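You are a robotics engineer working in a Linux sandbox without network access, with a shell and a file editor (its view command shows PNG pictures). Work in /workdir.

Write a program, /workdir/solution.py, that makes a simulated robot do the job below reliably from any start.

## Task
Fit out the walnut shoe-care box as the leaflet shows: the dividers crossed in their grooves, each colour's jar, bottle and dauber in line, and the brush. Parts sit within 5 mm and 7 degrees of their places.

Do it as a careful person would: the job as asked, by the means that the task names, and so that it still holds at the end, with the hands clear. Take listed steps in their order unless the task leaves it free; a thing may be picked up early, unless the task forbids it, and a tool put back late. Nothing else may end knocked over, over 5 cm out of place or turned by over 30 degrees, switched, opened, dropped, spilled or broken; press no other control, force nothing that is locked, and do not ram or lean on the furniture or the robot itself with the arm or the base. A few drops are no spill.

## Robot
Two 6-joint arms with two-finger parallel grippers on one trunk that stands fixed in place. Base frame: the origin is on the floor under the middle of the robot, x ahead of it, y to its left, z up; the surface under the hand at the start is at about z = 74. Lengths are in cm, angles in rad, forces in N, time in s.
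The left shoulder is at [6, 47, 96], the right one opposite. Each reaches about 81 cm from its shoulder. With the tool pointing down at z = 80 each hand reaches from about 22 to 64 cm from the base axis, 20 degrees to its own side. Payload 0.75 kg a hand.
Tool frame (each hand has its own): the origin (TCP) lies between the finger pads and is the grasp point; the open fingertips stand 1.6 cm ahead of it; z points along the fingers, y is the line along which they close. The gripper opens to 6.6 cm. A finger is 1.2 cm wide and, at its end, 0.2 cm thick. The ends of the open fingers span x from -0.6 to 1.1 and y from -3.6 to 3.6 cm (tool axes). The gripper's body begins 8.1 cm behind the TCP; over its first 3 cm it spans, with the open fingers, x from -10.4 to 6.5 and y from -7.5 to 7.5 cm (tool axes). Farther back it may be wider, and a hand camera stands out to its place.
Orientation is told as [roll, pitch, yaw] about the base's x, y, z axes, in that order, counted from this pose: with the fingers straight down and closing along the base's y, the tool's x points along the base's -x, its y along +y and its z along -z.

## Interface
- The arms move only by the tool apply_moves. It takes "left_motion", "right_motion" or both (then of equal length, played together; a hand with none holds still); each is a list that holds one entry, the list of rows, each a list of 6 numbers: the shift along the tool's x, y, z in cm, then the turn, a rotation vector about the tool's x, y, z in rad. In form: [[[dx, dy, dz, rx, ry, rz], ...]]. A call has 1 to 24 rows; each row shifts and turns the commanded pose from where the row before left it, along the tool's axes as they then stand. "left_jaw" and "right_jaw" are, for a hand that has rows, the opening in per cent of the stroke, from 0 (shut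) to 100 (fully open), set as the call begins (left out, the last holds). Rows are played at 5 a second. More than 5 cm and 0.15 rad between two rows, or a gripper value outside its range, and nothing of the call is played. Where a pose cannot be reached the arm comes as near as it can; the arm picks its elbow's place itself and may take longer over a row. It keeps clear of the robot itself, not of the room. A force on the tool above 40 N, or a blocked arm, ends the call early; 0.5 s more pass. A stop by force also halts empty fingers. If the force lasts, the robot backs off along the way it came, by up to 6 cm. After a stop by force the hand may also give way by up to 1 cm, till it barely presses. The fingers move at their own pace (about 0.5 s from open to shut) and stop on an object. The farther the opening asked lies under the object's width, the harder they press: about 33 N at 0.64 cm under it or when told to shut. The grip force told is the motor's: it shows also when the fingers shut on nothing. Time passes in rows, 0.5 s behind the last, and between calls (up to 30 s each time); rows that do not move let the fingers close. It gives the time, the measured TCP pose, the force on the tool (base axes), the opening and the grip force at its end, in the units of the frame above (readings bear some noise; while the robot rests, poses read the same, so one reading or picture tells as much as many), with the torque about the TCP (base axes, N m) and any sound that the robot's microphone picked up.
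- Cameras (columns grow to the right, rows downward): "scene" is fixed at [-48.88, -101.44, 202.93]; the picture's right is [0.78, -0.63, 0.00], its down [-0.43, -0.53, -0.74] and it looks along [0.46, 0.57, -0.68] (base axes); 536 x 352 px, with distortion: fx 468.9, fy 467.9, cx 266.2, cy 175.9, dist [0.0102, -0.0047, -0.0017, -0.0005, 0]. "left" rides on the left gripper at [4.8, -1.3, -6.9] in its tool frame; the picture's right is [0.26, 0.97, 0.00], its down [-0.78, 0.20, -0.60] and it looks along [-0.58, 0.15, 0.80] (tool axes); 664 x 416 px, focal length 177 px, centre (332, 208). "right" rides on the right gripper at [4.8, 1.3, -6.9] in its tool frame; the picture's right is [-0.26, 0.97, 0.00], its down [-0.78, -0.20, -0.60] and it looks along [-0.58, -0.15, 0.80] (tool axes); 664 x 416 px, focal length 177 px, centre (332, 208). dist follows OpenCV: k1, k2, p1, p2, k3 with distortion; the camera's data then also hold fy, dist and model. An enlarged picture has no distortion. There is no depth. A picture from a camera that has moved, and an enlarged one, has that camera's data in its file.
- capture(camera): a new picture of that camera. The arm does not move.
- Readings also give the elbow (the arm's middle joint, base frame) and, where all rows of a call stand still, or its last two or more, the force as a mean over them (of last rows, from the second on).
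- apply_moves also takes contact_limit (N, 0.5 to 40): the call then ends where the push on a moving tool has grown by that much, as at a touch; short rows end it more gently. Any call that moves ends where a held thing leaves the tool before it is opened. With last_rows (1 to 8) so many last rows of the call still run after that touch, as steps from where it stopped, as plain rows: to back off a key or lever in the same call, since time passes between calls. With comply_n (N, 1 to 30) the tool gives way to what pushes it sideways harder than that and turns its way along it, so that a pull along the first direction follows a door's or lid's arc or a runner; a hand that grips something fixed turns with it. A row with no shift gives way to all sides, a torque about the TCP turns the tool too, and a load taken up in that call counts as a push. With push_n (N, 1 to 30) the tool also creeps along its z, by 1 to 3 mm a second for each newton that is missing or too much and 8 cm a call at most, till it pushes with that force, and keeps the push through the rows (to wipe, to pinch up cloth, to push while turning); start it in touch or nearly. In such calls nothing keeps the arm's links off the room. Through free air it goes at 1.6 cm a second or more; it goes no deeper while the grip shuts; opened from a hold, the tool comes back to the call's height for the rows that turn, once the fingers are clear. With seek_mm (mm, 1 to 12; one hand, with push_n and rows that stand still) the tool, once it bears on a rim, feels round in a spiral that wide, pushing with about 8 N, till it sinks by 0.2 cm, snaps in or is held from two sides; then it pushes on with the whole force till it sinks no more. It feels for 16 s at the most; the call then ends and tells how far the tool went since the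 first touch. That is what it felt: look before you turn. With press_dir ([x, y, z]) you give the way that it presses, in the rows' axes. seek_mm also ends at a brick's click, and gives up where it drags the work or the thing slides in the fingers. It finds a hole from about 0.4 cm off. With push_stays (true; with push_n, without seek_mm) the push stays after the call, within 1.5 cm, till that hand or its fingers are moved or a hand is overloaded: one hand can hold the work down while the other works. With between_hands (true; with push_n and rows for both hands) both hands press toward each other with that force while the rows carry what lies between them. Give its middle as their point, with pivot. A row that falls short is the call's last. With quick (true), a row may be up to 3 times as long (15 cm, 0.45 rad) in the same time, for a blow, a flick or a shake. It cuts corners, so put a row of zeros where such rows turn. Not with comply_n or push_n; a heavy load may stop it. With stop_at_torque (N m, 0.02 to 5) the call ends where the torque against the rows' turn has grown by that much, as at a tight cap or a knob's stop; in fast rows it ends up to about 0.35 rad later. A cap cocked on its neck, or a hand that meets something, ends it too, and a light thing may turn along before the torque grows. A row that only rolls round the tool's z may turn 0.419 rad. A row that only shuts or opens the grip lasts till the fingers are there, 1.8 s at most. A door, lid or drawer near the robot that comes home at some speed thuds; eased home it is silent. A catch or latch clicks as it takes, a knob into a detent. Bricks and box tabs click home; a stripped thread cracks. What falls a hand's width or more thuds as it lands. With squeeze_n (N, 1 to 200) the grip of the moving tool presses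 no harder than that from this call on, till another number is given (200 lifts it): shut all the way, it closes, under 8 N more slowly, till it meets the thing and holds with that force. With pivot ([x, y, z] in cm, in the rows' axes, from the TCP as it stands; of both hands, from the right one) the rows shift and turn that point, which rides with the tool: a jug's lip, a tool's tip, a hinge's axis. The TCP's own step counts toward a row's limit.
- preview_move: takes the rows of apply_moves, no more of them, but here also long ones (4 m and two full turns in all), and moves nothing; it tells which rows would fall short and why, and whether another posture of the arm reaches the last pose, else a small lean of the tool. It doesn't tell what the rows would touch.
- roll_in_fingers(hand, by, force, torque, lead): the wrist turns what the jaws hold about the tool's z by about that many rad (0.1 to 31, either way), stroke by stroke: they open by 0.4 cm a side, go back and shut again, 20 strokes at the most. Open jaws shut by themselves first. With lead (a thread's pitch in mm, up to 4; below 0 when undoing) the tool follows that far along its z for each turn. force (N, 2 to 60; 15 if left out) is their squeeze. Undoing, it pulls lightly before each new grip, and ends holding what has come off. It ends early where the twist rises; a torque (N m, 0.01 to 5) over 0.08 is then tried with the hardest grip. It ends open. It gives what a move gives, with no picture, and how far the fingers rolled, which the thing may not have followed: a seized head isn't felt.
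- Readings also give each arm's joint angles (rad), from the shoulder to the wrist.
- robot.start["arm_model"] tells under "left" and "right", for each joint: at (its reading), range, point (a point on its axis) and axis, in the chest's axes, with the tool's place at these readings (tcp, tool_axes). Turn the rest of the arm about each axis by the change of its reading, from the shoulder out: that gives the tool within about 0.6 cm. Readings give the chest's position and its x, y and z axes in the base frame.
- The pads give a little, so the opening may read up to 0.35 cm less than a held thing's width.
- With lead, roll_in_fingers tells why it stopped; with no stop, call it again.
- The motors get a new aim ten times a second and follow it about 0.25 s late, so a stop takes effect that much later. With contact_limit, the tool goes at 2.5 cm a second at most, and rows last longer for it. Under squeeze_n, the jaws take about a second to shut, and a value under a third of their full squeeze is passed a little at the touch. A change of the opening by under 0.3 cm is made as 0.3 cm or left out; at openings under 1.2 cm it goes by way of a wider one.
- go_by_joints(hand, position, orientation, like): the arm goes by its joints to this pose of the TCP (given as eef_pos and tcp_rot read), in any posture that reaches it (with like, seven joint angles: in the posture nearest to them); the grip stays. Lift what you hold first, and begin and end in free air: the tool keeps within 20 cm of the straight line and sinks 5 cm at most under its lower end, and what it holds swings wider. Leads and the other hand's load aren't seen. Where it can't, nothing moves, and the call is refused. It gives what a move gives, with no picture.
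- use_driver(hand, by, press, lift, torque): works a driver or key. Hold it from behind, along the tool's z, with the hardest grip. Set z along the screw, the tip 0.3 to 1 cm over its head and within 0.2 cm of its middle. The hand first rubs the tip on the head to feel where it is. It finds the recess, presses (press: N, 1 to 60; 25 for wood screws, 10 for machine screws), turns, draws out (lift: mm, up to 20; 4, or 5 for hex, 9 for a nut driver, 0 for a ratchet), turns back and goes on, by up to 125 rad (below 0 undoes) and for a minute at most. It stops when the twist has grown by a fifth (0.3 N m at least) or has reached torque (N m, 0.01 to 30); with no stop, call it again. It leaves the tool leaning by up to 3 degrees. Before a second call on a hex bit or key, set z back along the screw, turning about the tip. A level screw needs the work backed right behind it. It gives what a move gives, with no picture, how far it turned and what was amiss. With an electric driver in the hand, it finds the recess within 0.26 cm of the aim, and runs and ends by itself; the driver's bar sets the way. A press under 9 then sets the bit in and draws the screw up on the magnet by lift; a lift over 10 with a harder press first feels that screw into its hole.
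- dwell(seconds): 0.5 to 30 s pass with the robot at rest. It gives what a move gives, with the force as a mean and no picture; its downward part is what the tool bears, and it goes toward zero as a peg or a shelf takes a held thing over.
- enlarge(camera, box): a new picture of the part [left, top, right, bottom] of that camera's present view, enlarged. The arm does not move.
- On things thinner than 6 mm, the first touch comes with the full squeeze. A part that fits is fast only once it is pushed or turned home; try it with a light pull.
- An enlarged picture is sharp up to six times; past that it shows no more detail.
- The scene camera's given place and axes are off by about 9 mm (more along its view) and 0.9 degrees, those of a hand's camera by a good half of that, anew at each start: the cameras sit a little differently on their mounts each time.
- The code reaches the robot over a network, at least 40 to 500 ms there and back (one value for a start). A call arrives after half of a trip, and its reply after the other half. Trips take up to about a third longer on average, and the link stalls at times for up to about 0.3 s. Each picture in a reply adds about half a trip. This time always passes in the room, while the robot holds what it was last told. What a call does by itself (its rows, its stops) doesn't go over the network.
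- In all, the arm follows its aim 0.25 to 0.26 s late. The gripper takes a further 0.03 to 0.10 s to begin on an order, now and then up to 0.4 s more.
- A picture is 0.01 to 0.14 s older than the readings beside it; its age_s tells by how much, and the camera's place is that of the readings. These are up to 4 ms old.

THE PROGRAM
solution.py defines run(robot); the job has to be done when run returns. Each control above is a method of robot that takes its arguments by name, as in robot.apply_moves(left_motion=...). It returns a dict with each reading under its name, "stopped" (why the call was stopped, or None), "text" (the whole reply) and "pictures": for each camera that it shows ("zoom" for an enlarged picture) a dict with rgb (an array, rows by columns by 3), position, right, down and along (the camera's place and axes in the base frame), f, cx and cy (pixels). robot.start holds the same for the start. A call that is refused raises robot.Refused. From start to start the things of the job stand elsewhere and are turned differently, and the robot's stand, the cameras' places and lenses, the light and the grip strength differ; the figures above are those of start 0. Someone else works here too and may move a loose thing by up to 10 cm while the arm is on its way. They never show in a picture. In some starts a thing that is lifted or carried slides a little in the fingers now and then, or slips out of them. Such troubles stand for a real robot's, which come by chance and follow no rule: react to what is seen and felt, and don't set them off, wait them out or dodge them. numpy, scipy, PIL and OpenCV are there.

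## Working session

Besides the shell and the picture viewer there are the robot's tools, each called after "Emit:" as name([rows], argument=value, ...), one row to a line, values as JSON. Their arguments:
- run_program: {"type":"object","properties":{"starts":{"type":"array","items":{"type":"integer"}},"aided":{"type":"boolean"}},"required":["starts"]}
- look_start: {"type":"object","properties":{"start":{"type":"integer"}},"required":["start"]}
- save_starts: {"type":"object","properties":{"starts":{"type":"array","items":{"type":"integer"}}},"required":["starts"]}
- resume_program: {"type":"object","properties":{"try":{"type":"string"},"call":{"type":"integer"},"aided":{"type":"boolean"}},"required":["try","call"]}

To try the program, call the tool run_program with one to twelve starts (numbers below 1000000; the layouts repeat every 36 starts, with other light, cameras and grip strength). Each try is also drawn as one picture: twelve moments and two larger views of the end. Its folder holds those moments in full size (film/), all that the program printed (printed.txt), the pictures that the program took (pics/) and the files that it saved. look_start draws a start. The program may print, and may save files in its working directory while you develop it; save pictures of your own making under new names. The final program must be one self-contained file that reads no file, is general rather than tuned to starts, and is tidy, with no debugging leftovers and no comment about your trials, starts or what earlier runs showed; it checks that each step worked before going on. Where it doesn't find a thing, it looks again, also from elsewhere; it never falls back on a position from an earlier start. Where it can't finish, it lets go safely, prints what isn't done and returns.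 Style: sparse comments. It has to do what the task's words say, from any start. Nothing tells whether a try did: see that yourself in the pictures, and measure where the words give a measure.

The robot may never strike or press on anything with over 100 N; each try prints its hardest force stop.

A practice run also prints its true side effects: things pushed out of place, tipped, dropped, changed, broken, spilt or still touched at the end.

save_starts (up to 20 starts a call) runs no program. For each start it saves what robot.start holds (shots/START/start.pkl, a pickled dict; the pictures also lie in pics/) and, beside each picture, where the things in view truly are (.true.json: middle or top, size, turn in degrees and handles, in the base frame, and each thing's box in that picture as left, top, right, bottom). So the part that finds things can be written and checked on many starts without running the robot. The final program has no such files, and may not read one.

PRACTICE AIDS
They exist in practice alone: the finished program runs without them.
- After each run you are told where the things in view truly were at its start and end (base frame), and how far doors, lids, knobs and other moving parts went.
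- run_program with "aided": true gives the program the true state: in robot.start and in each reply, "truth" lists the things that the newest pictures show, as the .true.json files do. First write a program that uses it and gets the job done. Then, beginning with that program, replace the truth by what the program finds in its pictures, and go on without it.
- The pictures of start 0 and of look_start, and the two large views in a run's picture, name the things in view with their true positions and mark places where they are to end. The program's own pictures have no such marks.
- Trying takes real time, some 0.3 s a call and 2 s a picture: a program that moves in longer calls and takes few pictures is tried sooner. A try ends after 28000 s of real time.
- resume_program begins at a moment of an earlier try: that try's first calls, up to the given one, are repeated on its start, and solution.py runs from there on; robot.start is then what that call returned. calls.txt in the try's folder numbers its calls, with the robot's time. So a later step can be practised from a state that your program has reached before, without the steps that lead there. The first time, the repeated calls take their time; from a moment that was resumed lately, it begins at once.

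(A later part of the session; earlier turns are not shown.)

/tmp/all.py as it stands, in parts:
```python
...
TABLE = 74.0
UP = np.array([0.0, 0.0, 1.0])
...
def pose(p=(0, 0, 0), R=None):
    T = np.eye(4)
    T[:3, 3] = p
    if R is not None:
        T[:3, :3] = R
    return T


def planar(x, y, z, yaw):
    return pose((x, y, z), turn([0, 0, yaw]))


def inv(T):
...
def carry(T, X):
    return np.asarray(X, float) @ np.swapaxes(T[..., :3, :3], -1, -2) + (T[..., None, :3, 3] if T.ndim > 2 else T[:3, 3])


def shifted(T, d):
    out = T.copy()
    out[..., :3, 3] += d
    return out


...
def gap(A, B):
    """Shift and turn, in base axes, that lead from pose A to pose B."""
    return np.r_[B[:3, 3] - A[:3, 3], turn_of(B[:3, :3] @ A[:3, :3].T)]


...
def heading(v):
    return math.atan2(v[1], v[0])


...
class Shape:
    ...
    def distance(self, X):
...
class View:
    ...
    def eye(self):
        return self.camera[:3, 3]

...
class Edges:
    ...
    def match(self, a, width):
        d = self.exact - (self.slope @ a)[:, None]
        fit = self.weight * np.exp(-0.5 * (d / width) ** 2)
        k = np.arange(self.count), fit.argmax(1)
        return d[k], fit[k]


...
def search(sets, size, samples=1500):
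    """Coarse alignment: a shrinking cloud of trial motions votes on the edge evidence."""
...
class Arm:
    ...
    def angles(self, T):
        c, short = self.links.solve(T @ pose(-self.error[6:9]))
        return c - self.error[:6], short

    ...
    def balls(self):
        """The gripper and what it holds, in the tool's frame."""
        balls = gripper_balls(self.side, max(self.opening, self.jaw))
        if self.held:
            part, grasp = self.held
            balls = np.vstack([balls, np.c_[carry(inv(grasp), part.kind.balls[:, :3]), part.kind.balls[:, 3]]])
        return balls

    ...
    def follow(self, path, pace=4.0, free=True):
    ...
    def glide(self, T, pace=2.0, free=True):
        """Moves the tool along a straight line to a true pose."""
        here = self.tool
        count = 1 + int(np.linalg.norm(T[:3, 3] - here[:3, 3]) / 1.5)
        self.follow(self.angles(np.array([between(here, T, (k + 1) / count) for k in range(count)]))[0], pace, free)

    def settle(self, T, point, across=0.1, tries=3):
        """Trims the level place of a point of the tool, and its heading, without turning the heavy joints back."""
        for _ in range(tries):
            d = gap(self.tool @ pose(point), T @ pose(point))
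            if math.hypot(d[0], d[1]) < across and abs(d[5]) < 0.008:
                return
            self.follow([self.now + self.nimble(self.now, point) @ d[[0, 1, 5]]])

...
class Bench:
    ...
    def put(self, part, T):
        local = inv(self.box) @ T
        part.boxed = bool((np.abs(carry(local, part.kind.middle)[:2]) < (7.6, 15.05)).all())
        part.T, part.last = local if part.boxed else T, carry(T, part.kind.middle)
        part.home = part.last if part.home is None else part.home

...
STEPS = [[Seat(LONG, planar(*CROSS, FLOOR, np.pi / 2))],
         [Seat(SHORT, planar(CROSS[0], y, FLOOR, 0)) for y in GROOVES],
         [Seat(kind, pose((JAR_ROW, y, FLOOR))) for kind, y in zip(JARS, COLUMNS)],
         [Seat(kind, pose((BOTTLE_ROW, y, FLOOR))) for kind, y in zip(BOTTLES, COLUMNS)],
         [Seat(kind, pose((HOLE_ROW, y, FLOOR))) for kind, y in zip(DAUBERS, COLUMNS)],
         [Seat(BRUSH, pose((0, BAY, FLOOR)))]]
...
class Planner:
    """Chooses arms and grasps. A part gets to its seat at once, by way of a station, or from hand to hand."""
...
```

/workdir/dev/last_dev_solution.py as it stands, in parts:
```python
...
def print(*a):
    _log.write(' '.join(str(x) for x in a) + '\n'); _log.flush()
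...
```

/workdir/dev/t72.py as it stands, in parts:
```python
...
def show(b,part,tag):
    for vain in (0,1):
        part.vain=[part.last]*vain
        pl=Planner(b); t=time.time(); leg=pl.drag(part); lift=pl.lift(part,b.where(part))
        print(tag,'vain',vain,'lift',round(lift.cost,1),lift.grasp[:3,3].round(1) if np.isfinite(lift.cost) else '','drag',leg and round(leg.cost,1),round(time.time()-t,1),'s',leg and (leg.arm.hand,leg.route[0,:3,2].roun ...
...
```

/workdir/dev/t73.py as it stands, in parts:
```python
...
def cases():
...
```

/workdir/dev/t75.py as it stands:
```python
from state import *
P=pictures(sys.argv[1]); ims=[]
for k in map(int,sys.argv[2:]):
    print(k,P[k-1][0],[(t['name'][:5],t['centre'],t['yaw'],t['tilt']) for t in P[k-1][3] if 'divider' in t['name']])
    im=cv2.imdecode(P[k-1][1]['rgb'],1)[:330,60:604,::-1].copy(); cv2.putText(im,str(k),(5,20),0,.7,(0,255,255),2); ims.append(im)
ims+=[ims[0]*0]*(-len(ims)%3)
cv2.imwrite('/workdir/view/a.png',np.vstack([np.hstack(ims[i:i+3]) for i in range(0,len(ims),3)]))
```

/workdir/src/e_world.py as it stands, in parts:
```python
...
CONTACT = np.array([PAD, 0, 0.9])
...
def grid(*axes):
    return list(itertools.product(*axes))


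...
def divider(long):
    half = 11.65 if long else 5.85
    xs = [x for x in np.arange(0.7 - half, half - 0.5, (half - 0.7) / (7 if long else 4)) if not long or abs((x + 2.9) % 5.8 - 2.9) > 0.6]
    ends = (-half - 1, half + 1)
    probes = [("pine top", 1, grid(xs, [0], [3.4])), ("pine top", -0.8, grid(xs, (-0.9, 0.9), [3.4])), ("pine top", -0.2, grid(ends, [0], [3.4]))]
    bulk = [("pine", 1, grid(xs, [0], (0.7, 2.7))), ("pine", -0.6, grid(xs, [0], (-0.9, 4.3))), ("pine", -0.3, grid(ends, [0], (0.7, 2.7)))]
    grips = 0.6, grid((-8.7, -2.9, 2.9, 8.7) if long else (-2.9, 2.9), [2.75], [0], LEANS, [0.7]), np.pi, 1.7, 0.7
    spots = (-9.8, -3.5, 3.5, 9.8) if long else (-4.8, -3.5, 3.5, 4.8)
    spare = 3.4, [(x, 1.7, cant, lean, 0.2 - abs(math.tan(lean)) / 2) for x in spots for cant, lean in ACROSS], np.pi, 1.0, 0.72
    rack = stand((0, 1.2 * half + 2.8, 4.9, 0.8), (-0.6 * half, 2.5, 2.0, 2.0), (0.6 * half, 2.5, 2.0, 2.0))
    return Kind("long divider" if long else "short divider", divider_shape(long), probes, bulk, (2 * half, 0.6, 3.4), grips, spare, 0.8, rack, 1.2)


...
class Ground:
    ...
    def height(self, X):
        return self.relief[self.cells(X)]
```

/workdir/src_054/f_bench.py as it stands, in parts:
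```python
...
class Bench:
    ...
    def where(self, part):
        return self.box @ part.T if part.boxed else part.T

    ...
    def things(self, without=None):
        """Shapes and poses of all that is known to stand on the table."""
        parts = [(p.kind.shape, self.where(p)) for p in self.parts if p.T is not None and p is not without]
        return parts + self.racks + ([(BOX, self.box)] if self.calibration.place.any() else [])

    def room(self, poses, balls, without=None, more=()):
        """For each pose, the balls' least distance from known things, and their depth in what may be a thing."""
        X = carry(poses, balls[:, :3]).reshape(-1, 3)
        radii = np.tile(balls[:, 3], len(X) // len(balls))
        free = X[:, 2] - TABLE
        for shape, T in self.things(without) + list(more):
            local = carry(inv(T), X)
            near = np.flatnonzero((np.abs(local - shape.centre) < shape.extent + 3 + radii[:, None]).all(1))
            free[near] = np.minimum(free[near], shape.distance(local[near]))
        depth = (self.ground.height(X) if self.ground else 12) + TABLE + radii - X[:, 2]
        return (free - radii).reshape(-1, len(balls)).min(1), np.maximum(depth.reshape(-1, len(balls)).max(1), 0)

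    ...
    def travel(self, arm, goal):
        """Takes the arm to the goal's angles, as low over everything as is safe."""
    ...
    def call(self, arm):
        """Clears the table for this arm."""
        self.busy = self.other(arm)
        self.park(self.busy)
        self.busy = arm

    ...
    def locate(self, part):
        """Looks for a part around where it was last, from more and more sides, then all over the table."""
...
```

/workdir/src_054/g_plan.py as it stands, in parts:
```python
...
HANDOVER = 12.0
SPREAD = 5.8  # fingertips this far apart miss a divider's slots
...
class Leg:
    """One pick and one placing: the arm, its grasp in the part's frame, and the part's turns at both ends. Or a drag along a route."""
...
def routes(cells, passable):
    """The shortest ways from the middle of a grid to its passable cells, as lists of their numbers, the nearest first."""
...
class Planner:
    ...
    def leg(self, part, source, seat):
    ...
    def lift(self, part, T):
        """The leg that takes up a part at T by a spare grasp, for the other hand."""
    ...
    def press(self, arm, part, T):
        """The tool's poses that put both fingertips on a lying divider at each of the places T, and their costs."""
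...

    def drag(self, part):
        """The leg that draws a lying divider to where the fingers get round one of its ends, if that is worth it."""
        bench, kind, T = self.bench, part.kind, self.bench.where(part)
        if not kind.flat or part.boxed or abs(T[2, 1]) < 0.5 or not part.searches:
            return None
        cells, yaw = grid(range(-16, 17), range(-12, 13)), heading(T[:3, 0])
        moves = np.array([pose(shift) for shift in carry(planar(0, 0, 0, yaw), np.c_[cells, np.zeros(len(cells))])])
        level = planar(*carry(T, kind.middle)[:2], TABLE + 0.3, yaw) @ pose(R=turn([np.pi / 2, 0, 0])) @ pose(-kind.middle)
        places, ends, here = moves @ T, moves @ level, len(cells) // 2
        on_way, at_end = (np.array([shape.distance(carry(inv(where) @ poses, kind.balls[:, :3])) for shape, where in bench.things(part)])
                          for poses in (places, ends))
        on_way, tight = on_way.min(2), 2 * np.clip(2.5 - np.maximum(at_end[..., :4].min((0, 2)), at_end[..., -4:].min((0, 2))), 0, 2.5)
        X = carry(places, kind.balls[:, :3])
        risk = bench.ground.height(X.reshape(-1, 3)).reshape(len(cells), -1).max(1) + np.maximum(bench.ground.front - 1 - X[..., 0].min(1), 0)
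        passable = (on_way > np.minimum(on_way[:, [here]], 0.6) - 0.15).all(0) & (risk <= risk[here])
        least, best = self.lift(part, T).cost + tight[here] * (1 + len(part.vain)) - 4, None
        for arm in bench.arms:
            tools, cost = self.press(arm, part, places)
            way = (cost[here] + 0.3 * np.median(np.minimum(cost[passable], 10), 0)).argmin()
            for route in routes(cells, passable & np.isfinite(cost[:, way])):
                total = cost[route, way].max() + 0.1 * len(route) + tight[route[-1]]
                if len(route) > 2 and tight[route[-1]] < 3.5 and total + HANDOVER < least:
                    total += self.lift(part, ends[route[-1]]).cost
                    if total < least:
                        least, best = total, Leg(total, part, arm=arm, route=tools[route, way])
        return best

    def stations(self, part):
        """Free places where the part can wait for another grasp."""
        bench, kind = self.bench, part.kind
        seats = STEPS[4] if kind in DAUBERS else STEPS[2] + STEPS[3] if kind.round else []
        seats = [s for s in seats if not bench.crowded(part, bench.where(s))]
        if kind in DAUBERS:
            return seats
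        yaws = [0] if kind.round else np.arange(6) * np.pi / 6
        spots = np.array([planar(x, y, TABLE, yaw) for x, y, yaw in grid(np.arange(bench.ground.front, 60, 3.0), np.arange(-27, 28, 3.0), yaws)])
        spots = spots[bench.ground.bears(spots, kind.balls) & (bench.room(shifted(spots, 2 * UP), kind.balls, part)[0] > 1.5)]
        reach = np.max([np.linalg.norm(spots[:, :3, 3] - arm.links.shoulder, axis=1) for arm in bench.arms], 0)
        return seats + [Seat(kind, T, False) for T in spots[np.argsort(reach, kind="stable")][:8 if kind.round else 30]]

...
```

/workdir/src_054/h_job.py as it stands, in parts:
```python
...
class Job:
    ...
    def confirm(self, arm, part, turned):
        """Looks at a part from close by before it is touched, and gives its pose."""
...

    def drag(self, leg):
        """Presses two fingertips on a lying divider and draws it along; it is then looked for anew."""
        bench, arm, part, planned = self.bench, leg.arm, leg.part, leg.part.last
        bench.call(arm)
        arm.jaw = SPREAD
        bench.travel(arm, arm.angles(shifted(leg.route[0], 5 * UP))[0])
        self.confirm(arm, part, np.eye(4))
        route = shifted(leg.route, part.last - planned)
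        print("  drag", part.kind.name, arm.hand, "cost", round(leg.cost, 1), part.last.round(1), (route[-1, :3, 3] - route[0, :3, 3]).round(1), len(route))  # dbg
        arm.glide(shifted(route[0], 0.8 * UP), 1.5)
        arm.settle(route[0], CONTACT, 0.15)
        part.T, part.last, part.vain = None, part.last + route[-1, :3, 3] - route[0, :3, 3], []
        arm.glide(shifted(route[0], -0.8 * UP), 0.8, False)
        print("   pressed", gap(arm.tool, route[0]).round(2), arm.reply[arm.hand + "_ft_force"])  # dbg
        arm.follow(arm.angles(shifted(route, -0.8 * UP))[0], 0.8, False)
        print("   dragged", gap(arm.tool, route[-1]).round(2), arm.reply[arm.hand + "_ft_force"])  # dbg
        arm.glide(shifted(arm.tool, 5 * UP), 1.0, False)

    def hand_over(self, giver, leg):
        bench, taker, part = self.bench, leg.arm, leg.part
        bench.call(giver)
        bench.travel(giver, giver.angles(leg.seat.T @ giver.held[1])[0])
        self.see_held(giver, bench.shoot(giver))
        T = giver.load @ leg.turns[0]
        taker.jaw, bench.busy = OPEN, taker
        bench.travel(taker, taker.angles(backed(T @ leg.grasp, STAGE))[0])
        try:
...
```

```bash
cd /workdir && f(){ grep -v "box fit\|\[call\|work\|hover\|inspect\|  down\|lifted\|held \[" runs/$1/log.txt | cut -c1-190 | awk 'NR>17' ; }; echo == 2403; f 055_start2403 | head -70
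```

```text
== 2403
  pick long divider right lean 0 cost 0.4  
  confirm long divider right score 0.62 off [-0.1   0.02 -0.    0.    0.   -0.  ]
   opening 0.51 [ 0.06   0.043  0.069  0.001 -0.002 -0.006]
DROP long divider 0.1 [ 35.4 -15.6  78. ]
Recovering: dropped.
MISHAP dropped opening 3.86 [ 36.1 -18.2  79.9]
   find long divider 28 1.37 0 [ 36.71 -15.47  74.83   0.01  -0.97   0.26]
   find long divider 28 1.43 0 [ 36.71 -15.47  74.84   0.    -0.97   0.26]
   true before [('long ', [37.2, -15.0, 74.8], -91.0, 72), ('short', [33.1, -35.6, 76.5], -2.0, 0), ('short', [33.0, -39.8, 76.5], -2.0, 0), ('short', [32.9, -44.0, 76.5], -2.0, 0)]
  confirm long divider right score 0.59 off [-0.    0.11 -0.05  0.    0.04  0.  ]
  drag long divider right cost 21.0 [ 36.7 -15.4  74.8] [-0.1 -5.   0. ] 6
   pressed [-0.55 -0.29 -0.05 -0.01  0.02 -0.  ] [-0.7, -2.0, 10.3]
   dragged [-0.38 -0.46  0.26 -0.02  0.01 -0.01] [3.5, 3.9, 2.7]
   true after [('long ', [36.2, -18.7, 74.8], -93.0, 72), ('short', [33.1, -35.6, 76.5], -2.0, 0), ('short', [33.0, -39.8, 76.5], -2.0, 0), ('short', [32.9, -44.0, 76.5], -2.0, 0)]
   find long divider 28 1.63 0 [ 35.76 -19.11  74.75   0.     0.9    0.44]
   true before [('long ', [36.2, -18.7, 74.8], -93.0, 72), ('short', [33.1, -35.6, 76.5], -2.0, 0), ('short', [33.0, -39.8, 76.5], -2.0, 0), ('short', [32.9, -44.0, 76.5], -2.0, 0)]
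  confirm long divider right score 0.59 off [ 0.11  0.08 -0.04  0.   -0.    0.  ]
  drag long divider right cost 19.8 [ 35.9 -19.   74.7] [-1.1 -1.9  0. ] 3
   pressed [-0.34 -0.17 -0.02 -0.01  0.01 -0.  ] [0.4, -1.9, 13.6]
   dragged [-0.56 -0.47 -0.06 -0.02  0.02 -0.  ] [4.8, 4.3, 6.1]
   true after [('long ', [35.2, -20.2, 74.8], -94.0, 72), ('short', [33.1, -35.6, 76.5], -2.0, 0), ('short', [33.0, -39.8, 76.5], -2.0, 0), ('short', [32.9, -44.0, 76.5], -2.0, 0)]
   find long divider 28 1.71 0 [ 34.67 -20.65  74.76  -0.    -0.96   0.27]
   true before [('long ', [35.2, -20.2, 74.8], -94.0, 72), ('short', [33.1, -35.6, 76.5], -2.0, 0), ('short', [33.0, -39.8, 76.5], -2.0, 0), ('short', [32.9, -44.0, 76.5], -2.0, 0)]
  confirm long divider right score 0.57 off [-0.02  0.1  -0.03  0.    0.04  0.  ]
  drag long divider right cost 15.0 [ 34.7 -20.6  74.8] [-3.2 11.3  0. ] 13
   pressed [-0.4  -0.31  0.02 -0.01  0.02  0.  ] [0.6, -0.8, 11.8]
   dragged [-0.6  -0.09  0.14 -0.01  0.01  0.01] [-0.2, -5.7, 7.9]
   true after [('long ', [31.5, -9.8, 74.8], -96.0, 72), ('short', [33.1, -35.6, 76.5], -2.0, 0), ('short', [33.0, -39.8, 76.5], -2.0, 0), ('short', [32.9, -44.0, 76.5], -2.0, 0)]
   find long divider 28 1.55 0 [ 31.07 -10.24  74.67   0.    -0.97   0.24]
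   true before [('long ', [31.5, -9.8, 74.8], -96.0, 72), ('short', [33.1, -35.6, 76.5], -2.0, 0), ('short', [33.0, -39.8, 76.5], -2.0, 0), ('short', [32.9, -44.0, 76.5], -2.0, 0)]
  confirm long divider right score 0.53 off [-0.11  0.08  0.09  0.    0.05 -0.  ]
   MISSING blue jar 0.008440253303623984
Recovering: something has moved.
MISHAP something has moved opening 5.81 [ 31.4 -10.2  81.7]
   find blue jar 13 -0.12 0 [ 14.19 -12.19  76.34  -0.97  -0.     0.23]
   find blue jar 13 -0.2 0 [ 16.9  -29.21  75.51  -0.96  -0.     0.29]
   find blue jar 13 1.13 0 [48.67 10.91 75.54 -0.75  0.12  0.65]
   find blue jar 13 0.87 0 [48.03 10.38 75.18 -0.96  0.04  0.29]
   find blue jar 13 1.11 0 [48.19 10.61 75.73 -0.61  0.12  0.78]
   find blue jar 13 0.0 0 [45.58  8.44 76.29  0.    0.    1.  ]
   true before [('long ', [31.5, -9.8, 74.8], -96.0, 72), ('short', [33.1, -35.6, 76.5], -2.0, 0), ('short', [33.0, -39.8, 76.5], -2.0, 0), ('short', [32.9, -44.0, 76.5], -2.0, 0)]
  confirm long divider right score 0.53 off [ 0.01 -0.01  0.02  0.    0.01 -0.  ]
  drag long divider right cost 14.0 [ 31.  -10.2  74.9] [-1.8  2.2  0. ] 3
   pressed [-0.43 -0.16  0.04 -0.01  0.01  0.  ] [-0.7, -1.2, 11.2]
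   dragged [-0.64  0.02  0.02 -0.01  0.01 -0.  ] [0.0, -6.2, 9.3]
   true after [('long ', [29.8, -7.9, 74.8], -96.0, 72), ('short', [33.1, -35.6, 76.5], -2.0, 0), ('short', [33.0, -39.8, 76.5], -2.0, 0), ('short', [32.9, -44.0, 76.5], -2.0, 0)]
   find long divider 28 1.64 0 [29.37 -8.26 74.67 -0.    0.96  0.27]
   find blue jar 13 -0.0 0 [45.47  8.53 76.28 -0.52 -0.35  0.78]
   find blue jar 13 -0.0 0 [45.54  8.58 76.17 -0.63 -0.1   0.77]
   find blue jar 13 -0.0 0 [45.34  8.42 76.48 -0.62 -0.08  0.78]
   find blue jar 13 -0.0 0 [45.39  8.47 76.4  -0.58 -0.19  0.79]
   find blue jar 13 -0.0 0 [45.69  8.54 75.94 -0.56 -0.21  0.8 ]
   find blue jar 13 0.4 0 [ 55.78 -53.6   75.62  -0.81  -0.03   0.59]
  pick long divider right lean 0 cost 16.1  spare
  confirm long divider right score 0.71 off [ 0.01  0.04  0.12  0.01  0.01 -0.  ]
   opening 3.29 [ 0.004  0.084 -0.072  0.005  0.005 -0.   ]
  take long divider left score 0.76 off [ 0.11 -0.03 -0.05 -0.   -0.01 -0.01] cost 15.2
  take long divider left score 0.66 off [ 0.03 -0.04 -0.   -0.   -0.    0.  ] cost 15.2
   opening 0.51 [-0.083  0.068  0.04   0.001 -0.    -0.001]
  placed long divider [ 0.04  0.03  0.03 -0.    0.   -0.  ]
   find blue jar 13 -0.0 0 [ 55.94 -53.9   75.45  -0.77  -0.     0.63]
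   find blue jar 13 -0.0 0 [ 55.7  -53.92  75.69  -0.73  -0.01   0.69]
   find blue jar 13 -0.0 0 [ 55.76 -53.91  75.64  -0.72  -0.16   0.67]
   find blue jar 13 -0.0 0 [ 55.72 -53.93  75.68  -0.72  -0.17   0.68]
   find blue jar 13 -0.0 0 [ 55.8  -53.98  75.61  -0.73  -0.15   0.67]
   find blue jar 13 0.0 0 [ 55.41 -53.89  75.5   -1.     0.    -0.01]
   find blue jar 13 -0.0 0 [ 55.39 -53.83  75.37  -0.99  -0.     0.11]
   find blue jar 13 -0.0 0 [ 55.66 -53.62  75.31  -0.93  -0.     0.38]
   find blue jar 13 -0.0 0 [ 55.54 -53.86  75.64  -0.64  -0.1    0.76]
   find blue jar 13 -0.0 0 [ 55.54 -53.83  75.61  -0.64  -0.09   0.76]
```

```bash
cd /workdir && f(){ grep -v "box fit\|\[call\|work\|hover\|inspect\|  down\|lifted\|held \[" runs/$1/log.txt | cut -c1-170 | awk 'NR>17' ; }; echo == 2406; f 055_start2406 | tail -48
```

```text
== 2406
  confirm short divider right score 0.7 off [-0.11 -0.19  0.02 -0.01  0.01 -0.02]
  drag short divider right cost 14.5 [ 34.1 -35.1  75.7] [ 3.6 -1.8  0. ] 5
   pressed [-0.32 -0.12 -0.19 -0.01  0.01 -0.  ] [-4.1, -1.6, 30.4]
   dragged [-0.07 -0.11  0.5  -0.    0.   -0.01] [-5.8, -0.9, 7.6]
   true after [('long ', [41.1, -9.8, 76.7], 89.0, 0), ('short', [38.4, -34.4, 75.8], -27.0, 62), ('short', [41.1, -15.6, 76.7], -1.0, 0), ('short', [41.1, -9.8, 76.7], -
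   find short divider 28 1.66 0 [ 37.18 -35.    75.73  -0.     0.81   0.58]
  pick short divider right lean 20 cost 14.0  spare
  confirm short divider right score 0.59 off [-0.05  0.16  0.05 -0.05  0.04 -0.  ]
   opening 0.0 [-0.029  0.036 -1.304 -0.013 -0.002 -0.004]
Recovering: the fingers missed the short divider.
MISHAP the fingers missed the short divider opening 0.0 [ 40.2 -37.3  78.6]
   true before [('long ', [41.1, -9.8, 76.7], 89.0, 0), ('short', [38.2, -34.3, 75.8], -27.0, 62), ('short', [41.1, -15.6, 76.7], -1.0, 0), ('short', [41.1, -9.8, 76.7], 
  confirm short divider right score 0.69 off [-0.08 -0.05 -0.07  0.   -0.01 -0.  ]
  drag short divider right cost 14.3 [ 37.1 -34.8  75.6] [ 1.8 -0.9  0. ] 3
   pressed [-0.09  0.06 -0.17 -0.    0.01 -0.  ] [-6.5, -4.2, 26.2]
   dragged [-0.14 -0.05  0.29 -0.    0.   -0.  ] [-7.2, -2.2, 15.0]
   true after [('long ', [41.1, -9.8, 76.7], 89.0, 0), ('short', [40.0, -33.9, 75.8], -27.0, 62), ('short', [41.1, -15.6, 76.7], -1.0, 0), ('short', [41.1, -9.8, 76.7], -
   find short divider 28 1.67 0 [ 38.83 -34.58  75.7    0.01   0.81   0.59]
  pick short divider right lean 10 cost 15.0  spare
  confirm short divider right score 0.55 off [-0.01  0.27 -0.02 -0.03  0.02 -0.01]
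   opening 0.0 [ 0.103  0.083 -1.174 -0.018 -0.008 -0.005]
Recovering: the fingers missed the short divider.
MISHAP the fingers missed the short divider opening 0.0 [ 41.5 -36.8  78.5]
  pick short divider right lean 0 cost 16.2  spare
  confirm short divider right score 0.58 off [ 0.02  0.12 -0.03 -0.01  0.01  0.  ]
   opening 0.0 [ 0.07  -0.036 -1.193 -0.027 -0.004 -0.005]
Recovering: the fingers missed the short divider.
MISHAP the fingers missed the short divider opening 0.0 [ 42.5 -36.9  78.4]
   find short divider 28 1.01 0 [ 26.91 -18.68  77.88  -0.47   0.75   0.47]
   find short divider 28 1.03 0 [ 27.13 -18.93  78.21  -0.57  -0.69  -0.45]
   find short divider 28 1.47 0 [ 38.96 -34.45  75.67  -0.     0.81   0.58]
  pick short divider right lean 10 cost 16.5  spare
  confirm short divider right score 0.62 off [ 0.06  0.2  -0.03 -0.02  0.01 -0.01]
   opening 0.0 [-0.058  0.141 -0.977 -0.009 -0.04   0.001]
Recovering: the fingers missed the short divider.
MISHAP the fingers missed the short divider opening 0.0 [ 41.8 -36.8  78.3]
  pick short divider right lean 0 cost 16.9  spare
  confirm short divider right score 0.6 off [-0.06  0.2   0.01 -0.01  0.04  0.01]
   opening 0.0 [-0.132  0.027 -1.251 -0.03  -0.014  0.003]
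Recovering: the fingers missed the short divider.
MISHAP the fingers missed the short divider opening 0.0 [ 41.7 -36.2  78.4]
   find short divider 28 1.06 0 [ 27.18 -18.92  78.36  -0.55  -0.65  -0.53]
   find short divider 28 1.15 0 [ 27.83 -19.17  80.15  -0.12   0.5    0.86]
  pick short divider right lean 40 cost 4.2  
  confirm short divider right score 0.05 off [-0.38  0.3  -0.17 -0.    0.    0.03]
Recovering: the short divider isn't where it was.
MISHAP the short divider isn't where it was opening 6.59 [ 27.1 -16.3  86.7]
Not in place: short divider, black jar, brown jar, red jar, blue jar, black bottle, brown bottle, red bottle, blue bottle, black dauber, brown dauber, red dauber, blue da
```

```bash
cd /workdir && grep -n "picture\|drag long" runs/055_start2403/log.txt | sed -n 21,52p | cut -c1-60 | tr '\n' ' '; cd dev; python3 t75.py 055_start2403 27 31 35 36 39 40 2>&1 | cut -c1-120
```

```text
56:   [call 51 picture 21] 61:   [call 58 picture 22] 66:   [call 67 picture 23] 68:   [call 69 picture 24] 70:   [call 71 picture 25] 73:   [call 73 picture 26] 77:   [call 75 picture 27] 80:  drag long divider right cost 21.0 [ 36.7 -15.4  74.8] [ 84:   [call 81 picture 28] 86:   [call 83 picture 29] 88:   [call 86 picture 30] 92:   [call 88 picture 31] 95:  drag long divider right cost 19.8 [ 35.9 -19.   74.7] [ 99:   [call 94 picture 32] 101:   [call 97 picture 33] 103:   [call 100 picture 34] 107:   [call 102 picture 35] 110:  drag long divider right cost 15.0 [ 34.7 -20.6  74.8]  114:   [call 109 picture 36] 116:   [call 111 picture 37] 118:   [call 113 picture 38] 122:   [call 115 picture 39] 128:   [call 120 picture 40] 130:   [call 122 picture 41] 132:   [call 125 picture 42] 135:   [call 128 picture 43] 138:   [call 131 picture 44] 141:   [call 135 picture 45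] 143:   [call 138 picture 46] 146:   [call 142 picture 47] 147:   [call 144 picture 48] 148:   [call 146 picture 49] 27 right [('long ', [37.2, -15.0, 74.8], -91.0, 72), ('short', [33.1, -35.6, 76.5], -2.0, 0), ('short', [33.0, -39.8, 76
31 right [('long ', [36.2, -18.7, 74.8], -93.0, 72), ('short', [33.1, -35.6, 76.5], -2.0, 0), ('short', [33.0, -39.8, 76
35 right [('long ', [35.2, -20.2, 74.8], -94.0, 72), ('short', [33.1, -35.6, 76.5], -2.0, 0), ('short', [33.0, -39.8, 76
36 right [('long ', [31.5, -9.8, 74.8], -96.0, 72), ('short', [33.1, -35.6, 76.5], -2.0, 0), ('short', [33.0, -39.8, 76.
39 right [('long ', [31.5, -9.8, 74.8], -96.0, 72), ('short', [33.1, -35.6, 76.5], -2.0, 0), ('short', [33.0, -39.8, 76.
40 right [('long ', [31.5, -9.8, 74.8], -96.0, 72), ('short', [33.1, -35.6, 76.5], -2.0, 0), ('short', [33.0, -39.8, 76.
```

View /workdir/view/a.png

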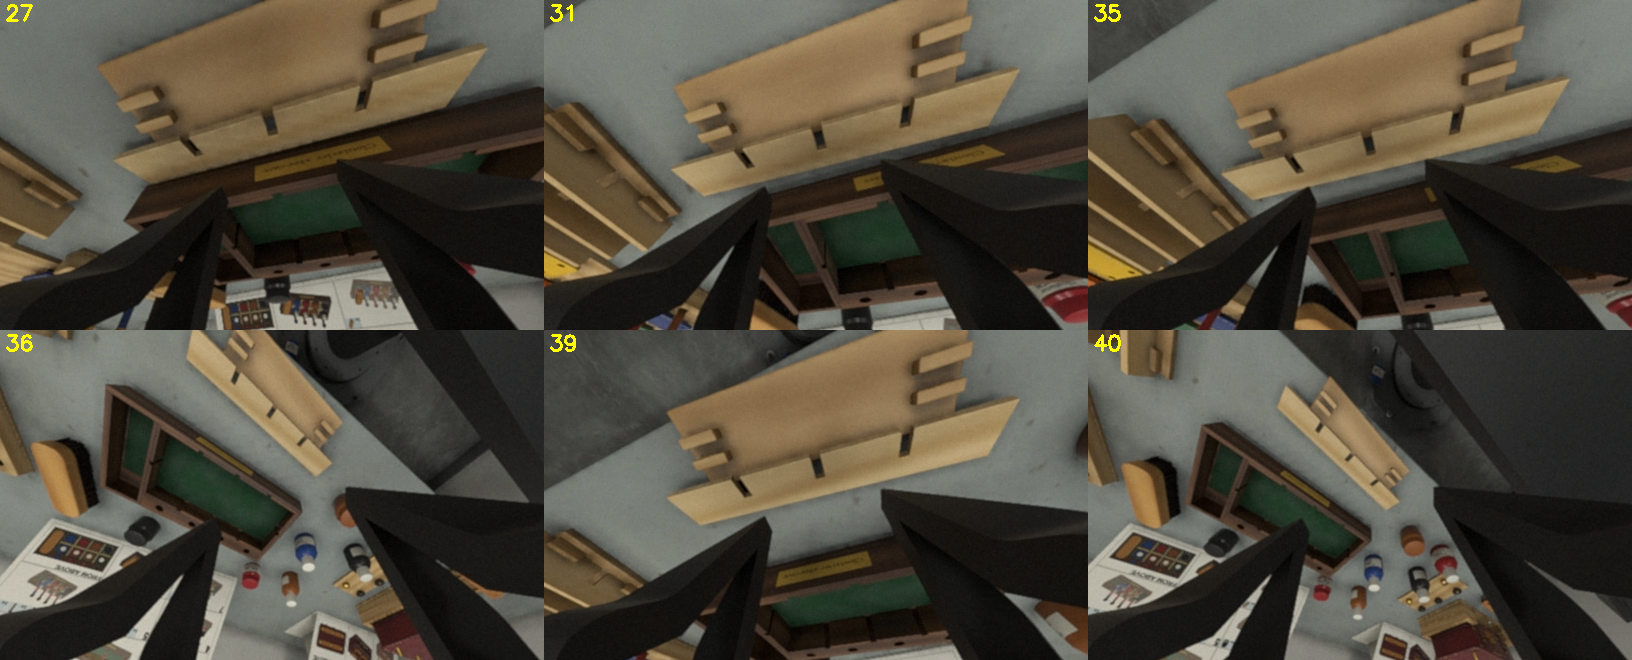

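```bash
cd /workdir && python3 - <<'E'
import glob,os,re,collections
n=0; kinds=collections.Counter(); 
for d in sorted(glob.glob('runs/0[2-5]*')):
    f=d+'/log.txt' if os.path.exists(d+'/log.txt') else d+'/printed.txt'
    if not os.path.exists(f): continue
    t=open(f).read()
    if 'DROP' in t or ('fitted out' not in t and 'Not in place' not in t): continue
    n+=1
    L=t.splitlines(); last=None; ev=[]
    for l in L:
        m=re.match(r'  pick (\w+ ?\w*) (left|right)',l)
        if m: last=m.group(1)
        if l.startswith('Recovering') or (l.startswith('MISHAP') and 'Recovering' not in t):
            if re.search('left the|leaves|slip|held thing',l): ev.append(last or '?'); kinds[(last or '?').split()[-1]]+=1
    if ev or 'Not in place' in t: print(os.path.basename(d),ev,'FAIL' if 'Not in place' in t else '')
print(n,kinds)
E
```

```text
020_start10 ['blue bottle'] 
020_start2 ['short divider'] FAIL
020_start9 [] FAIL
021_start11 ['red bottle'] 
021_start12 [] FAIL
021_start3 ['black dauber'] FAIL
021_start7 ['long divider', 'blue bottle', 'black dauber'] FAIL
021_start8 ['black bottle'] 
022_start15 ['long divider'] FAIL
022_start16 ['short divider', 'brown jar'] 
022_start3 ['blue jar'] 
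023_start15 ['brown jar'] FAIL
023_start16 ['red bottle'] 
023_start26 ['short divider', 'brush'] 
023_start7 [] FAIL
024_start7 ['blue jar'] 
026_start0 [] FAIL
027_start2 ['black jar'] FAIL
027_start33 [] FAIL
029_start54 ['brown bottle'] 
030_start1005 [] FAIL
040_start2030 ['black bottle'] 
040_start2062 [] FAIL
040_start2133 ['brown jar'] 
040_start2136 ['blue jar'] 
041_start2062 [] FAIL
041_start2102 ['black bottle'] 
042_start2062 [] FAIL
043_start2062 ['black bottle', 'black bottle'] 
043_start2211 ['long divider', 'blue jar', 'red bottle'] 
043_start2213 ['blue bottle'] 
043_start2214 [] FAIL
043_start2216 ['blue bottle'] 
044_start2225 ['red jar', 'black jar', 'red bottle'] 
044_start2227 ['brush'] 
044_start2229 ['red bottle'] 
044_start2230 ['brown jar', 'brush'] 
048_start2340 ['long divider', 'brush'] 
048_start2344 ['red jar', 'blue bottle'] 
048_start2346 ['blue bottle'] 
048_start2350 ['red bottle'] 
050_start3115 ['?', '?'] 
050_start3118 ['?'] 
050_start3119 ['?'] FAIL
050_start3122 ['?'] 
164 Counter({'bottle': 18, 'jar': 12, 'divider': 7, '?': 5, 'brush': 4, 'dauber': 2})
```

```bash
cd /workdir && python3 - <<'E'
p='src/f_bench.py'; s=open(p).read()
s=s.replace('''    def room(self, poses, balls, without=None, more=()):
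''','''    def rack_under(self, part):
        X = carry(self.where(part), part.kind.balls[:, :3]) * (1, 1, 0) + (TABLE + 0.4) * UP
        return next((shape for shape, T in self.racks if shape.distance(carry(inv(T), X)).min() < 0), None)

    def tow(self, rack, shift):
        self.racks = [(shape, shifted(T, shift * (1, 1, 0)) if shape is rack else T) for shape, T in self.racks]

    def room(self, poses, balls, without=None, more=()):
''')
open(p,'w').write(s)
p='src/g_plan.py'; s=open(p).read()
a=s.index('    def drag(self, part):'); b=s.index('    def stations(self, part):')
s=s[:a]+'''    def leeway(self, part, rack, moves):
        """Tells for each move of a lying part, the middle one being none, if it does no harm, and how hemmed in it leaves the part's ends."""
        bench, points = self.bench, carry(self.bench.where(part), part.kind.balls[:, :3])
        towed = [carry(T, grid(*np.linspace(*rack.bounds, 6).T[:2], [0.8])) for shape, T in bench.racks if shape is rack]
        X, here = carry(moves, np.vstack([points] + towed)), len(moves) // 2
        free = np.array([shape.distance(carry(inv(T), X)) for shape, T in bench.things(part) if shape is not rack])
        risk = bench.ground.height(X.reshape(-1, 3)).reshape(len(X), -1).max(1) + np.maximum(bench.ground.front - 1 - X[..., 0].min(1), 0)
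        harmless = (free.min(2) > np.minimum(free[:, [here]].min(2), 0.6) - 0.15).all(0) & (risk <= risk[here])
        ends = np.maximum(free[..., :4].min((0, 2)), free[..., len(points) - 4:len(points)].min((0, 2)))
        return harmless, 2 * np.clip(2.5 - ends, 0, 2.5)

    def drag(self, part):
        """The leg that draws a lying divider to where the fingers get round one of its ends. A rack under it goes along."""
        bench, T = self.bench, self.bench.where(part)
        if not part.kind.flat or part.boxed or abs(T[2, 1]) < 0.5 or not part.searches:
            return None
        cells, rack = grid(range(-16, 17), range(-12, 13)), bench.rack_under(part)
        shifts = carry(planar(0, 0, 0, heading(T[:3, 0])), np.c_[cells, np.zeros(len(cells))])
        moves, here = np.array([pose(shift) for shift in shifts]), len(cells) // 2
        passable, tight = self.leeway(part, rack, moves)
        least, best = self.lift(part, T).cost + tight[here] * (1 + len(part.vain)) - 4, None
        for arm in bench.arms:
            tools, cost = self.press(arm, part, moves @ T)
            way = (cost[here] + 0.3 * np.median(np.minimum(cost[passable], 10), 0)).argmin()
            for route in routes(cells, passable & np.isfinite(cost[:, way])):
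                end = route[-1]
                total = cost[route, way].max() + 0.1 * len(route) + tight[end]
                if len(route) > 2 and tight[end] < 3.5 and total + HANDOVER < least:
                    bench.tow(rack, shifts[end])
                    total += self.lift(part, moves[end] @ T).cost
                    bench.tow(rack, -shifts[end])
                    if total < least:
                        least, best = total, Leg(total, part, arm=arm, route=tools[route, way])
        return best

'''+s[b:]
open(p,'w').write(s)
p='src/h_job.py'; s=open(p).read()
a=s.index('    def drag(self, leg):'); b=s.index('    def hand_over(self, giver, leg):')
s=s[:a]+'''    def drag(self, leg):
        """Presses two fingertips on a lying divider, draws it along and looks where it has got to."""
        bench, arm, part, planned = self.bench, leg.arm, leg.part, leg.part.last
        bench.call(arm)
        arm.jaw = SPREAD
        bench.travel(arm, arm.angles(shifted(leg.route[0], 5 * UP))[0])
        self.confirm(arm, part, np.eye(4))
        route, rack = shifted(leg.route, part.last - planned), bench.rack_under(part)
        shift = gap(route[0], route[-1])[:3]
        print("  drag", part.kind.name, arm.hand, "cost", round(leg.cost, 1), part.last.round(1), shift.round(1), len(route), rack is not None)  # dbg
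        arm.glide(shifted(route[0], 0.8 * UP), 1.5)
        arm.settle(route[0], CONTACT, 0.15)
        expected = part.last + shift
        part.T, part.last, part.vain = None, expected, []
        bench.tow(rack, shift)
        arm.glide(shifted(route[0], -0.8 * UP), 0.8, False)
        print("   pressed", gap(arm.tool, route[0]).round(2), arm.reply[arm.hand + "_ft_force"])  # dbg
        arm.follow(arm.angles(shifted(route, -0.8 * UP))[0], 0.8, False)
        print("   dragged", gap(arm.tool, route[-1]).round(2), arm.reply[arm.hand + "_ft_force"])  # dbg
        arm.glide(shifted(arm.tool, 5 * UP), 1.0, False)
        if bench.locate(part):
            bench.tow(rack, part.last - expected)

'''+s[b:]
open(p,'w').write(s)
p='src/e_world.py'; s=open(p).read()
s=s.replace("else (-4.8, -3.5, 3.5, 4.8)","else (-5.3, -4.6, -3.5, 3.5, 4.6, 5.3)")
open(p,'w').write(s)
E
cat dev/t73.py
```

```text
from t72 import *
def cases():
  for run in ('052_start2401','052_start2402','052_start2403','052_start2404','052_start2405'):
    b=cached(run); P=pictures(run); seen=set(); box=None; homes={}
    for _,_,_,truth in P[:20]:
        for t in truth:
            if 'divider' in t['name']: homes[t['name']]=t
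    for t in homes.values():
        part=b.parts[0] if 'long' in t['name'] else min(b.parts[1:4],key=lambda p:np.linalg.norm(p.last-t['centre']))
        b.put(part,planar(*t['centre'][:2],74.8,math.radians(t['yaw'])))
    b.racks=[(p.kind.rack,shifted(p.T,(0,0,TABLE-p.T[2,3]))) for p in b.parts if p.T is not None and p.kind.rack]
    for _,_,_,truth in P[20:]:
        for t in truth:
            if 'box' in t['name'] and 'centre' in t: box=t
        for t in truth:
            if 'divider' in t['name'] and 45<t['tilt']<135 and t['centre'][2]<76.3 and box:
                key=t['name'][:5]
                if key in seen: continue
                seen.add(key); part=b.parts[0] if 'long' in key else min(b.parts[1:4],key=lambda p:np.linalg.norm(p.last-t['centre']))
                yaw=math.radians(box['yaw']-90); yaw=yaw if math.cos(yaw-heading(b.box[:3,0]))>0 else yaw+np.pi
                b.calibration.put_box(planar(*box['centre'][:2],TABLE,yaw))
                if 'short' in key: b.put(b.parts[0],b.where(STEPS[0][0]))
                T=max((lying(part.kind,t['centre'],t['yaw'],t['tilt'],sign) for sign in (1,-1)),key=lambda T:b.room(T[None],part.kind.balls,part)[0][0])
                b.put(part,T)
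                yield run[-4:]+' '+key,b,part
if __name__=='__main__':
  for tag,b,part in cases():
    print(tag,part.last,'box',b.box[:2,3].round(1),round(math.degrees(heading(b.box[:3,0]))),'room',b.room(part.T[None],part.kind.balls,part)[0].round(2),'front',b.ground.front)
    show(b,part,'   ')
    pl=Planner(b)
    for arm in b.arms: print('     press',arm.hand,pl.press(arm,part,part.T[None])[1].round(1))
```

```bash
cd /workdir/dev && cat t72.py | head -30; sed -i "s/for run in ('052_start2401',/for run in sys.argv[1:] or ('052_start2401',/; /for arm in b.arms: print('     press'/d" t73.py; time python3 t73.py 2>&1 | cut -c1-200;  python3 t73.py 055_start2403 055_start2406 055_start2411 055_start2418 054_start2408 2>&1 | cut -c1-200
```

```text
from state import *
def lying(kind,c,yaw,tilt,sign=1):
    return planar(*c,math.radians(yaw))@pose(R=turn([math.radians(tilt)*sign,0,0]))@pose(-kind.middle)
def show(b,part,tag):
    for vain in (0,1):
        part.vain=[part.last]*vain
        pl=Planner(b); t=time.time(); leg=pl.drag(part); lift=pl.lift(part,b.where(part))
        print(tag,'vain',vain,'lift',round(lift.cost,1),lift.grasp[:3,3].round(1) if np.isfinite(lift.cost) else '','drag',leg and round(leg.cost,1),round(time.time()-t,1),'s',leg and (leg.arm.hand,leg.route[0,:3,2].round(2),(leg.route[-1]-leg.route[0])[:3,3].round(1),len(leg.route)))
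if __name__=='__main__':
  for run in ('052_start2401','052_start2402','052_start2403','052_start2404','052_start2405'):
    b=cached(run); P=pictures(run); seen=set()
    for _,_,_,truth in P[20:]:
        for t in truth:
            if 'divider' in t['name'] and 45<t['tilt']<135 and t['centre'][2]<76.3:
                key=t['name'][:5]
                if key in seen: continue
                seen.add(key); part=b.parts[0] if 'long' in key else min(b.parts[1:4],key=lambda p:np.linalg.norm(p.last-t['centre']))
                old=part.T
                for sign in (1,-1):
                    b.put(part,lying(part.kind,t['centre'],t['yaw'],t['tilt'],sign))
                    print(run,key,t['centre'],t['yaw'],t['tilt'],'up',part.T[2,:3].round(2),'box',b.box[:2,3].round(1),round(math.degrees(heading(b.box[:3,0]))),'room',b.room(part.T[None],part.kind.balls,part)[0].round(2))
                    if b.room(part.T[None],part.kind.balls,part)[0][0]>-0.5: show(b,part,'   ')
                    if t['tilt']==90: break
                b.put(part,old)
2401 long  [31.9  6.3 74.3] box [43.8  0.2] 1 room [-0.47] front 22.895143824000893
    vain 0 lift 17.2 [3.8 1.4 1.7] drag None 1.7 s None
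    vain 1 lift 17.2 [3.8 1.4 1.7] drag None 1.6 s None
2401 short [33.8 -5.2 74.3] box [44.1  0.4] 2 room [-0.] front 22.895143824000893
    vain 0 lift inf  drag 14.4 1.8 s ('right', array([ 0.,  0., -1.]), array([-2. , -0.2,  0. ]), 3)
    vain 1 lift inf  drag 14.4 1.8 s ('right', array([ 0.,  0., -1.]), array([-2. , -0.2,  0. ]), 3)
2402 long  [33.8 -6.2 75.5] box [51.4 -9.9] -3 room [-0.7] front 35.93158988378344
    vain 0 lift 12.6 [-3.5 -1.5  1.7] drag None 0.8 s None
    vain 1 lift 12.6 [-3.5 -1.5  1.7] drag None 0.8 s None
2402 short [ 40.2 -33.3  76.1] box [ 51.6 -10.1] -2 room [-0.2] front 35.93158988378344
    vain 0 lift inf  drag 14.9 1.3 s ('right', array([ 0.,  0., -1.]), array([ 3.1, -0.6,  0. ]), 4)
    vain 1 lift inf  drag 14.9 1.2 s ('right', array([ 0.,  0., -1.]), array([ 3.1, -0.6,  0. ]), 4)
2403 long  [ 37.5 -15.3  74.8] box [ 46.8 -12.8] -1 room [0.02] front 25.67148665055275
    vain 0 lift inf  drag 19.5 2.3 s ('right', array([ 0.2 , -0.  , -0.98]), array([-3.1, -3.9,  0. ]), 5)
    vain 1 lift inf  drag 19.5 2.4 s ('right', array([ 0.2 , -0.  , -0.98]), array([-3.1, -3.9,  0. ]), 5)
2404 long  [30.7 -1.5 74.8] box [41.5 -7. ] -1 room [0.07] front 27.11064241300227
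    vain 0 lift inf  drag 23.5 1.5 s ('right', array([ 0.,  0., -1.]), array([0.1, 2. , 0. ]), 3)
    vain 1 lift inf  drag 23.5 1.5 s ('right', array([ 0.,  0., -1.]), array([0.1, 2. , 0. ]), 3)
2404 short [ 27.2 -24.7  74.8] box [41.9 -7.7] -1 room [0.07] front 27.11064241300227
    vain 0 lift 15.9 [ 5.3 -1.5  1.7] drag None 1.2 s None
    vain 1 lift 15.9 [ 5.3 -1.5  1.7] drag None 1.2 s None
2405 long  [42.2  8.1 74.8] box [52.2  1.4] -1 room [0.04] front 36.4467224999103
    vain 0 lift 20.8 [10.3  1.4  1.7] drag None 1.3 s None
    vain 1 lift 20.8 [10.3  1.4  1.7] drag None 1.3 s None
2403 long  [ 37.2 -15.   74.8] box [ 46.8 -12.8] -1 room [0.07] front 25.66483502494642
    vain 0 lift inf  drag 19.5 2.2 s ('right', array([ 0.2 , -0.  , -0.98]), array([-3.1, -3.9,  0. ]), 5)
    vain 1 lift inf  drag 19.5 2.2 s ('right', array([ 0.2 , -0.  , -0.98]), array([-3.1, -3.9,  0. ]), 5)
2403 short [ 36.2 -17.   74.3] box [ 46.8 -12.7] -1 room [-0.6] front 25.66483502494642
    vain 0 lift inf  drag None 4.3 s None
    vain 1 lift inf  drag None 4.4 s None
2406 long  [ 31.2 -15.1  74.3] box [ 41.9 -12.5] 1 room [-0.] front 23.931015819382978
    vain 0 lift 23.7 [-9.8  1.5  1.7] drag 19.8 1.7 s ('right', array([ 0.,  0., -1.]), array([-0.6, 12. ,  0. ]), 13)
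    vain 1 lift 23.7 [-9.8  1.5  1.7] drag 19.8 1.7 s ('right', array([ 0.,  0., -1.]), array([-0.6, 12. ,  0. ]), 13)
2406 short [ 35.3 -34.3  75.8] box [ 42.2 -12.5] -1 room [0.04] front 23.931015819382978
    vain 0 lift inf  drag 19.8 1.4 s ('right', array([-0.09, -0.18, -0.98]), array([ 1.8, -0.9,  0. ]), 3)
    vain 1 lift inf  drag 19.8 1.3 s ('right', array([-0.09, -0.18, -0.98]), array([ 1.8, -0.9,  0. ]), 3)
2411 long  [37.6 -7.4 74.9] box [49. -8.] 0 room [0.03] front 28.42941356383779
    vain 0 lift inf  drag None 2.3 s None
    vain 1 lift inf  drag None 2.4 s None
2411 short [ 37.2 -13.4  74.3] box [49.6 -8. ] 0 room [-0.6] front 28.42941356383779
    vain 0 lift inf  drag None 4.0 s None
    vain 1 lift inf  drag None 4.1 s None
2418 long  [33.4  1.  74.8] box [52.4  1.2] 1 room [0.04] front 35.08115613633014
    vain 0 lift 15.5 [3.2 1.6 1.7] drag None 0.8 s None
    vain 1 lift 15.5 [3.2 1.6 1.7] drag None 0.9 s None
2418 short [ 39.3 -15.5  74.8] box [52.4  1.2] 1 room [0.07] front 35.08115613633014
    vain 0 lift 15.9 [-5.3  1.5  1.7] drag None 1.1 s None
    vain 1 lift 15.9 [-5.3  1.5  1.7] drag None 1.1 s None
2408 long  [37.9 -2.1 74.9] box [48.  -3.1] 0 room [-0.12] front 27.060629235363816
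    vain 0 lift inf  drag 15.9 3.9 s ('right', array([ 0.2 ,  0.01, -0.98]), array([-4.8, -2.3,  0. ]), 6)
    vain 1 lift inf  drag 15.9 3.9 s ('right', array([ 0.2 ,  0.01, -0.98]), array([-4.8, -2.3,  0. ]), 6)
2408 short [ 34.3 -17.6  74.7] box [48.1 -3. ] 0 room [-0.01] front 27.060629235363816
    vain 0 lift 15.5 [-3.5 -1.5  1.7] drag None 1.2 s None
    vain 1 lift 15.5 [-3.5 -1.5  1.7] drag None 1.2 s None
real	0m24.526s
user	0m35.509s
sys	0m0.216s
```

```bash
cd /workdir/dev && cat > t81.py <<'E'
from t73 import *
sys.argv[1:]=['055_start2406','055_start2411']
for tag,b,part in cases():
    if tag=='2406 short':
        for p,s in zip([p for p in b.parts[1:4] if p is not part],STEPS[1]): b.put(p,b.where(s)); p.seat=s
        show(b,part,tag)
    if tag=='2411 long ':
        T=b.where(part); pl=Planner(b); cells=grid(range(-16,17),range(-12,13)); rack=b.rack_under(part)
        shifts=carry(planar(0,0,0,heading(T[:3,0])),np.c_[cells,np.zeros(len(cells))]); moves=np.array([pose(s) for s in shifts])
        ok,tight=pl.leeway(part,rack,moves); print(rack is not None,T[:3,0])
        for row,t in zip(ok.reshape(33,25),tight.reshape(33,25)): print(''.join(str(int(x)) if o else '.' for o,x in zip(row,t)))
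        for arm in b.arms: print(pl.press(arm,part,T[None])[1].round(1))
E
python3 t81.py
```

```text
2406 short vain 0 lift 14.6 [-5.3  1.5  1.7] drag None 1.2 s None
2406 short vain 1 lift 14.6 [-5.3  1.5  1.7] drag None 1.1 s None
True [-0.156 -0.988  0.   ]
.........................
.........................
.........................
.........................
.........................
.........................
.........................
.........................
.........................
.........0000............
.........000.............
.........000.............
.........0000............
.........000.............
..........00.............
..........000............
..........000............
..........000............
..........000............
..........000............
...........00............
...........00............
.........................
.........................
.........................
.........................
.........................
.........................
.........................
.........................
.........................
.........................
.........................
[[1.3 inf inf inf inf inf inf inf inf inf 1.4 0.8]]
[[0.3 0.2 0.2 0.2 0.6 3.1 1.1 0.1 0.  0.1 0.3 0.7]]
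```

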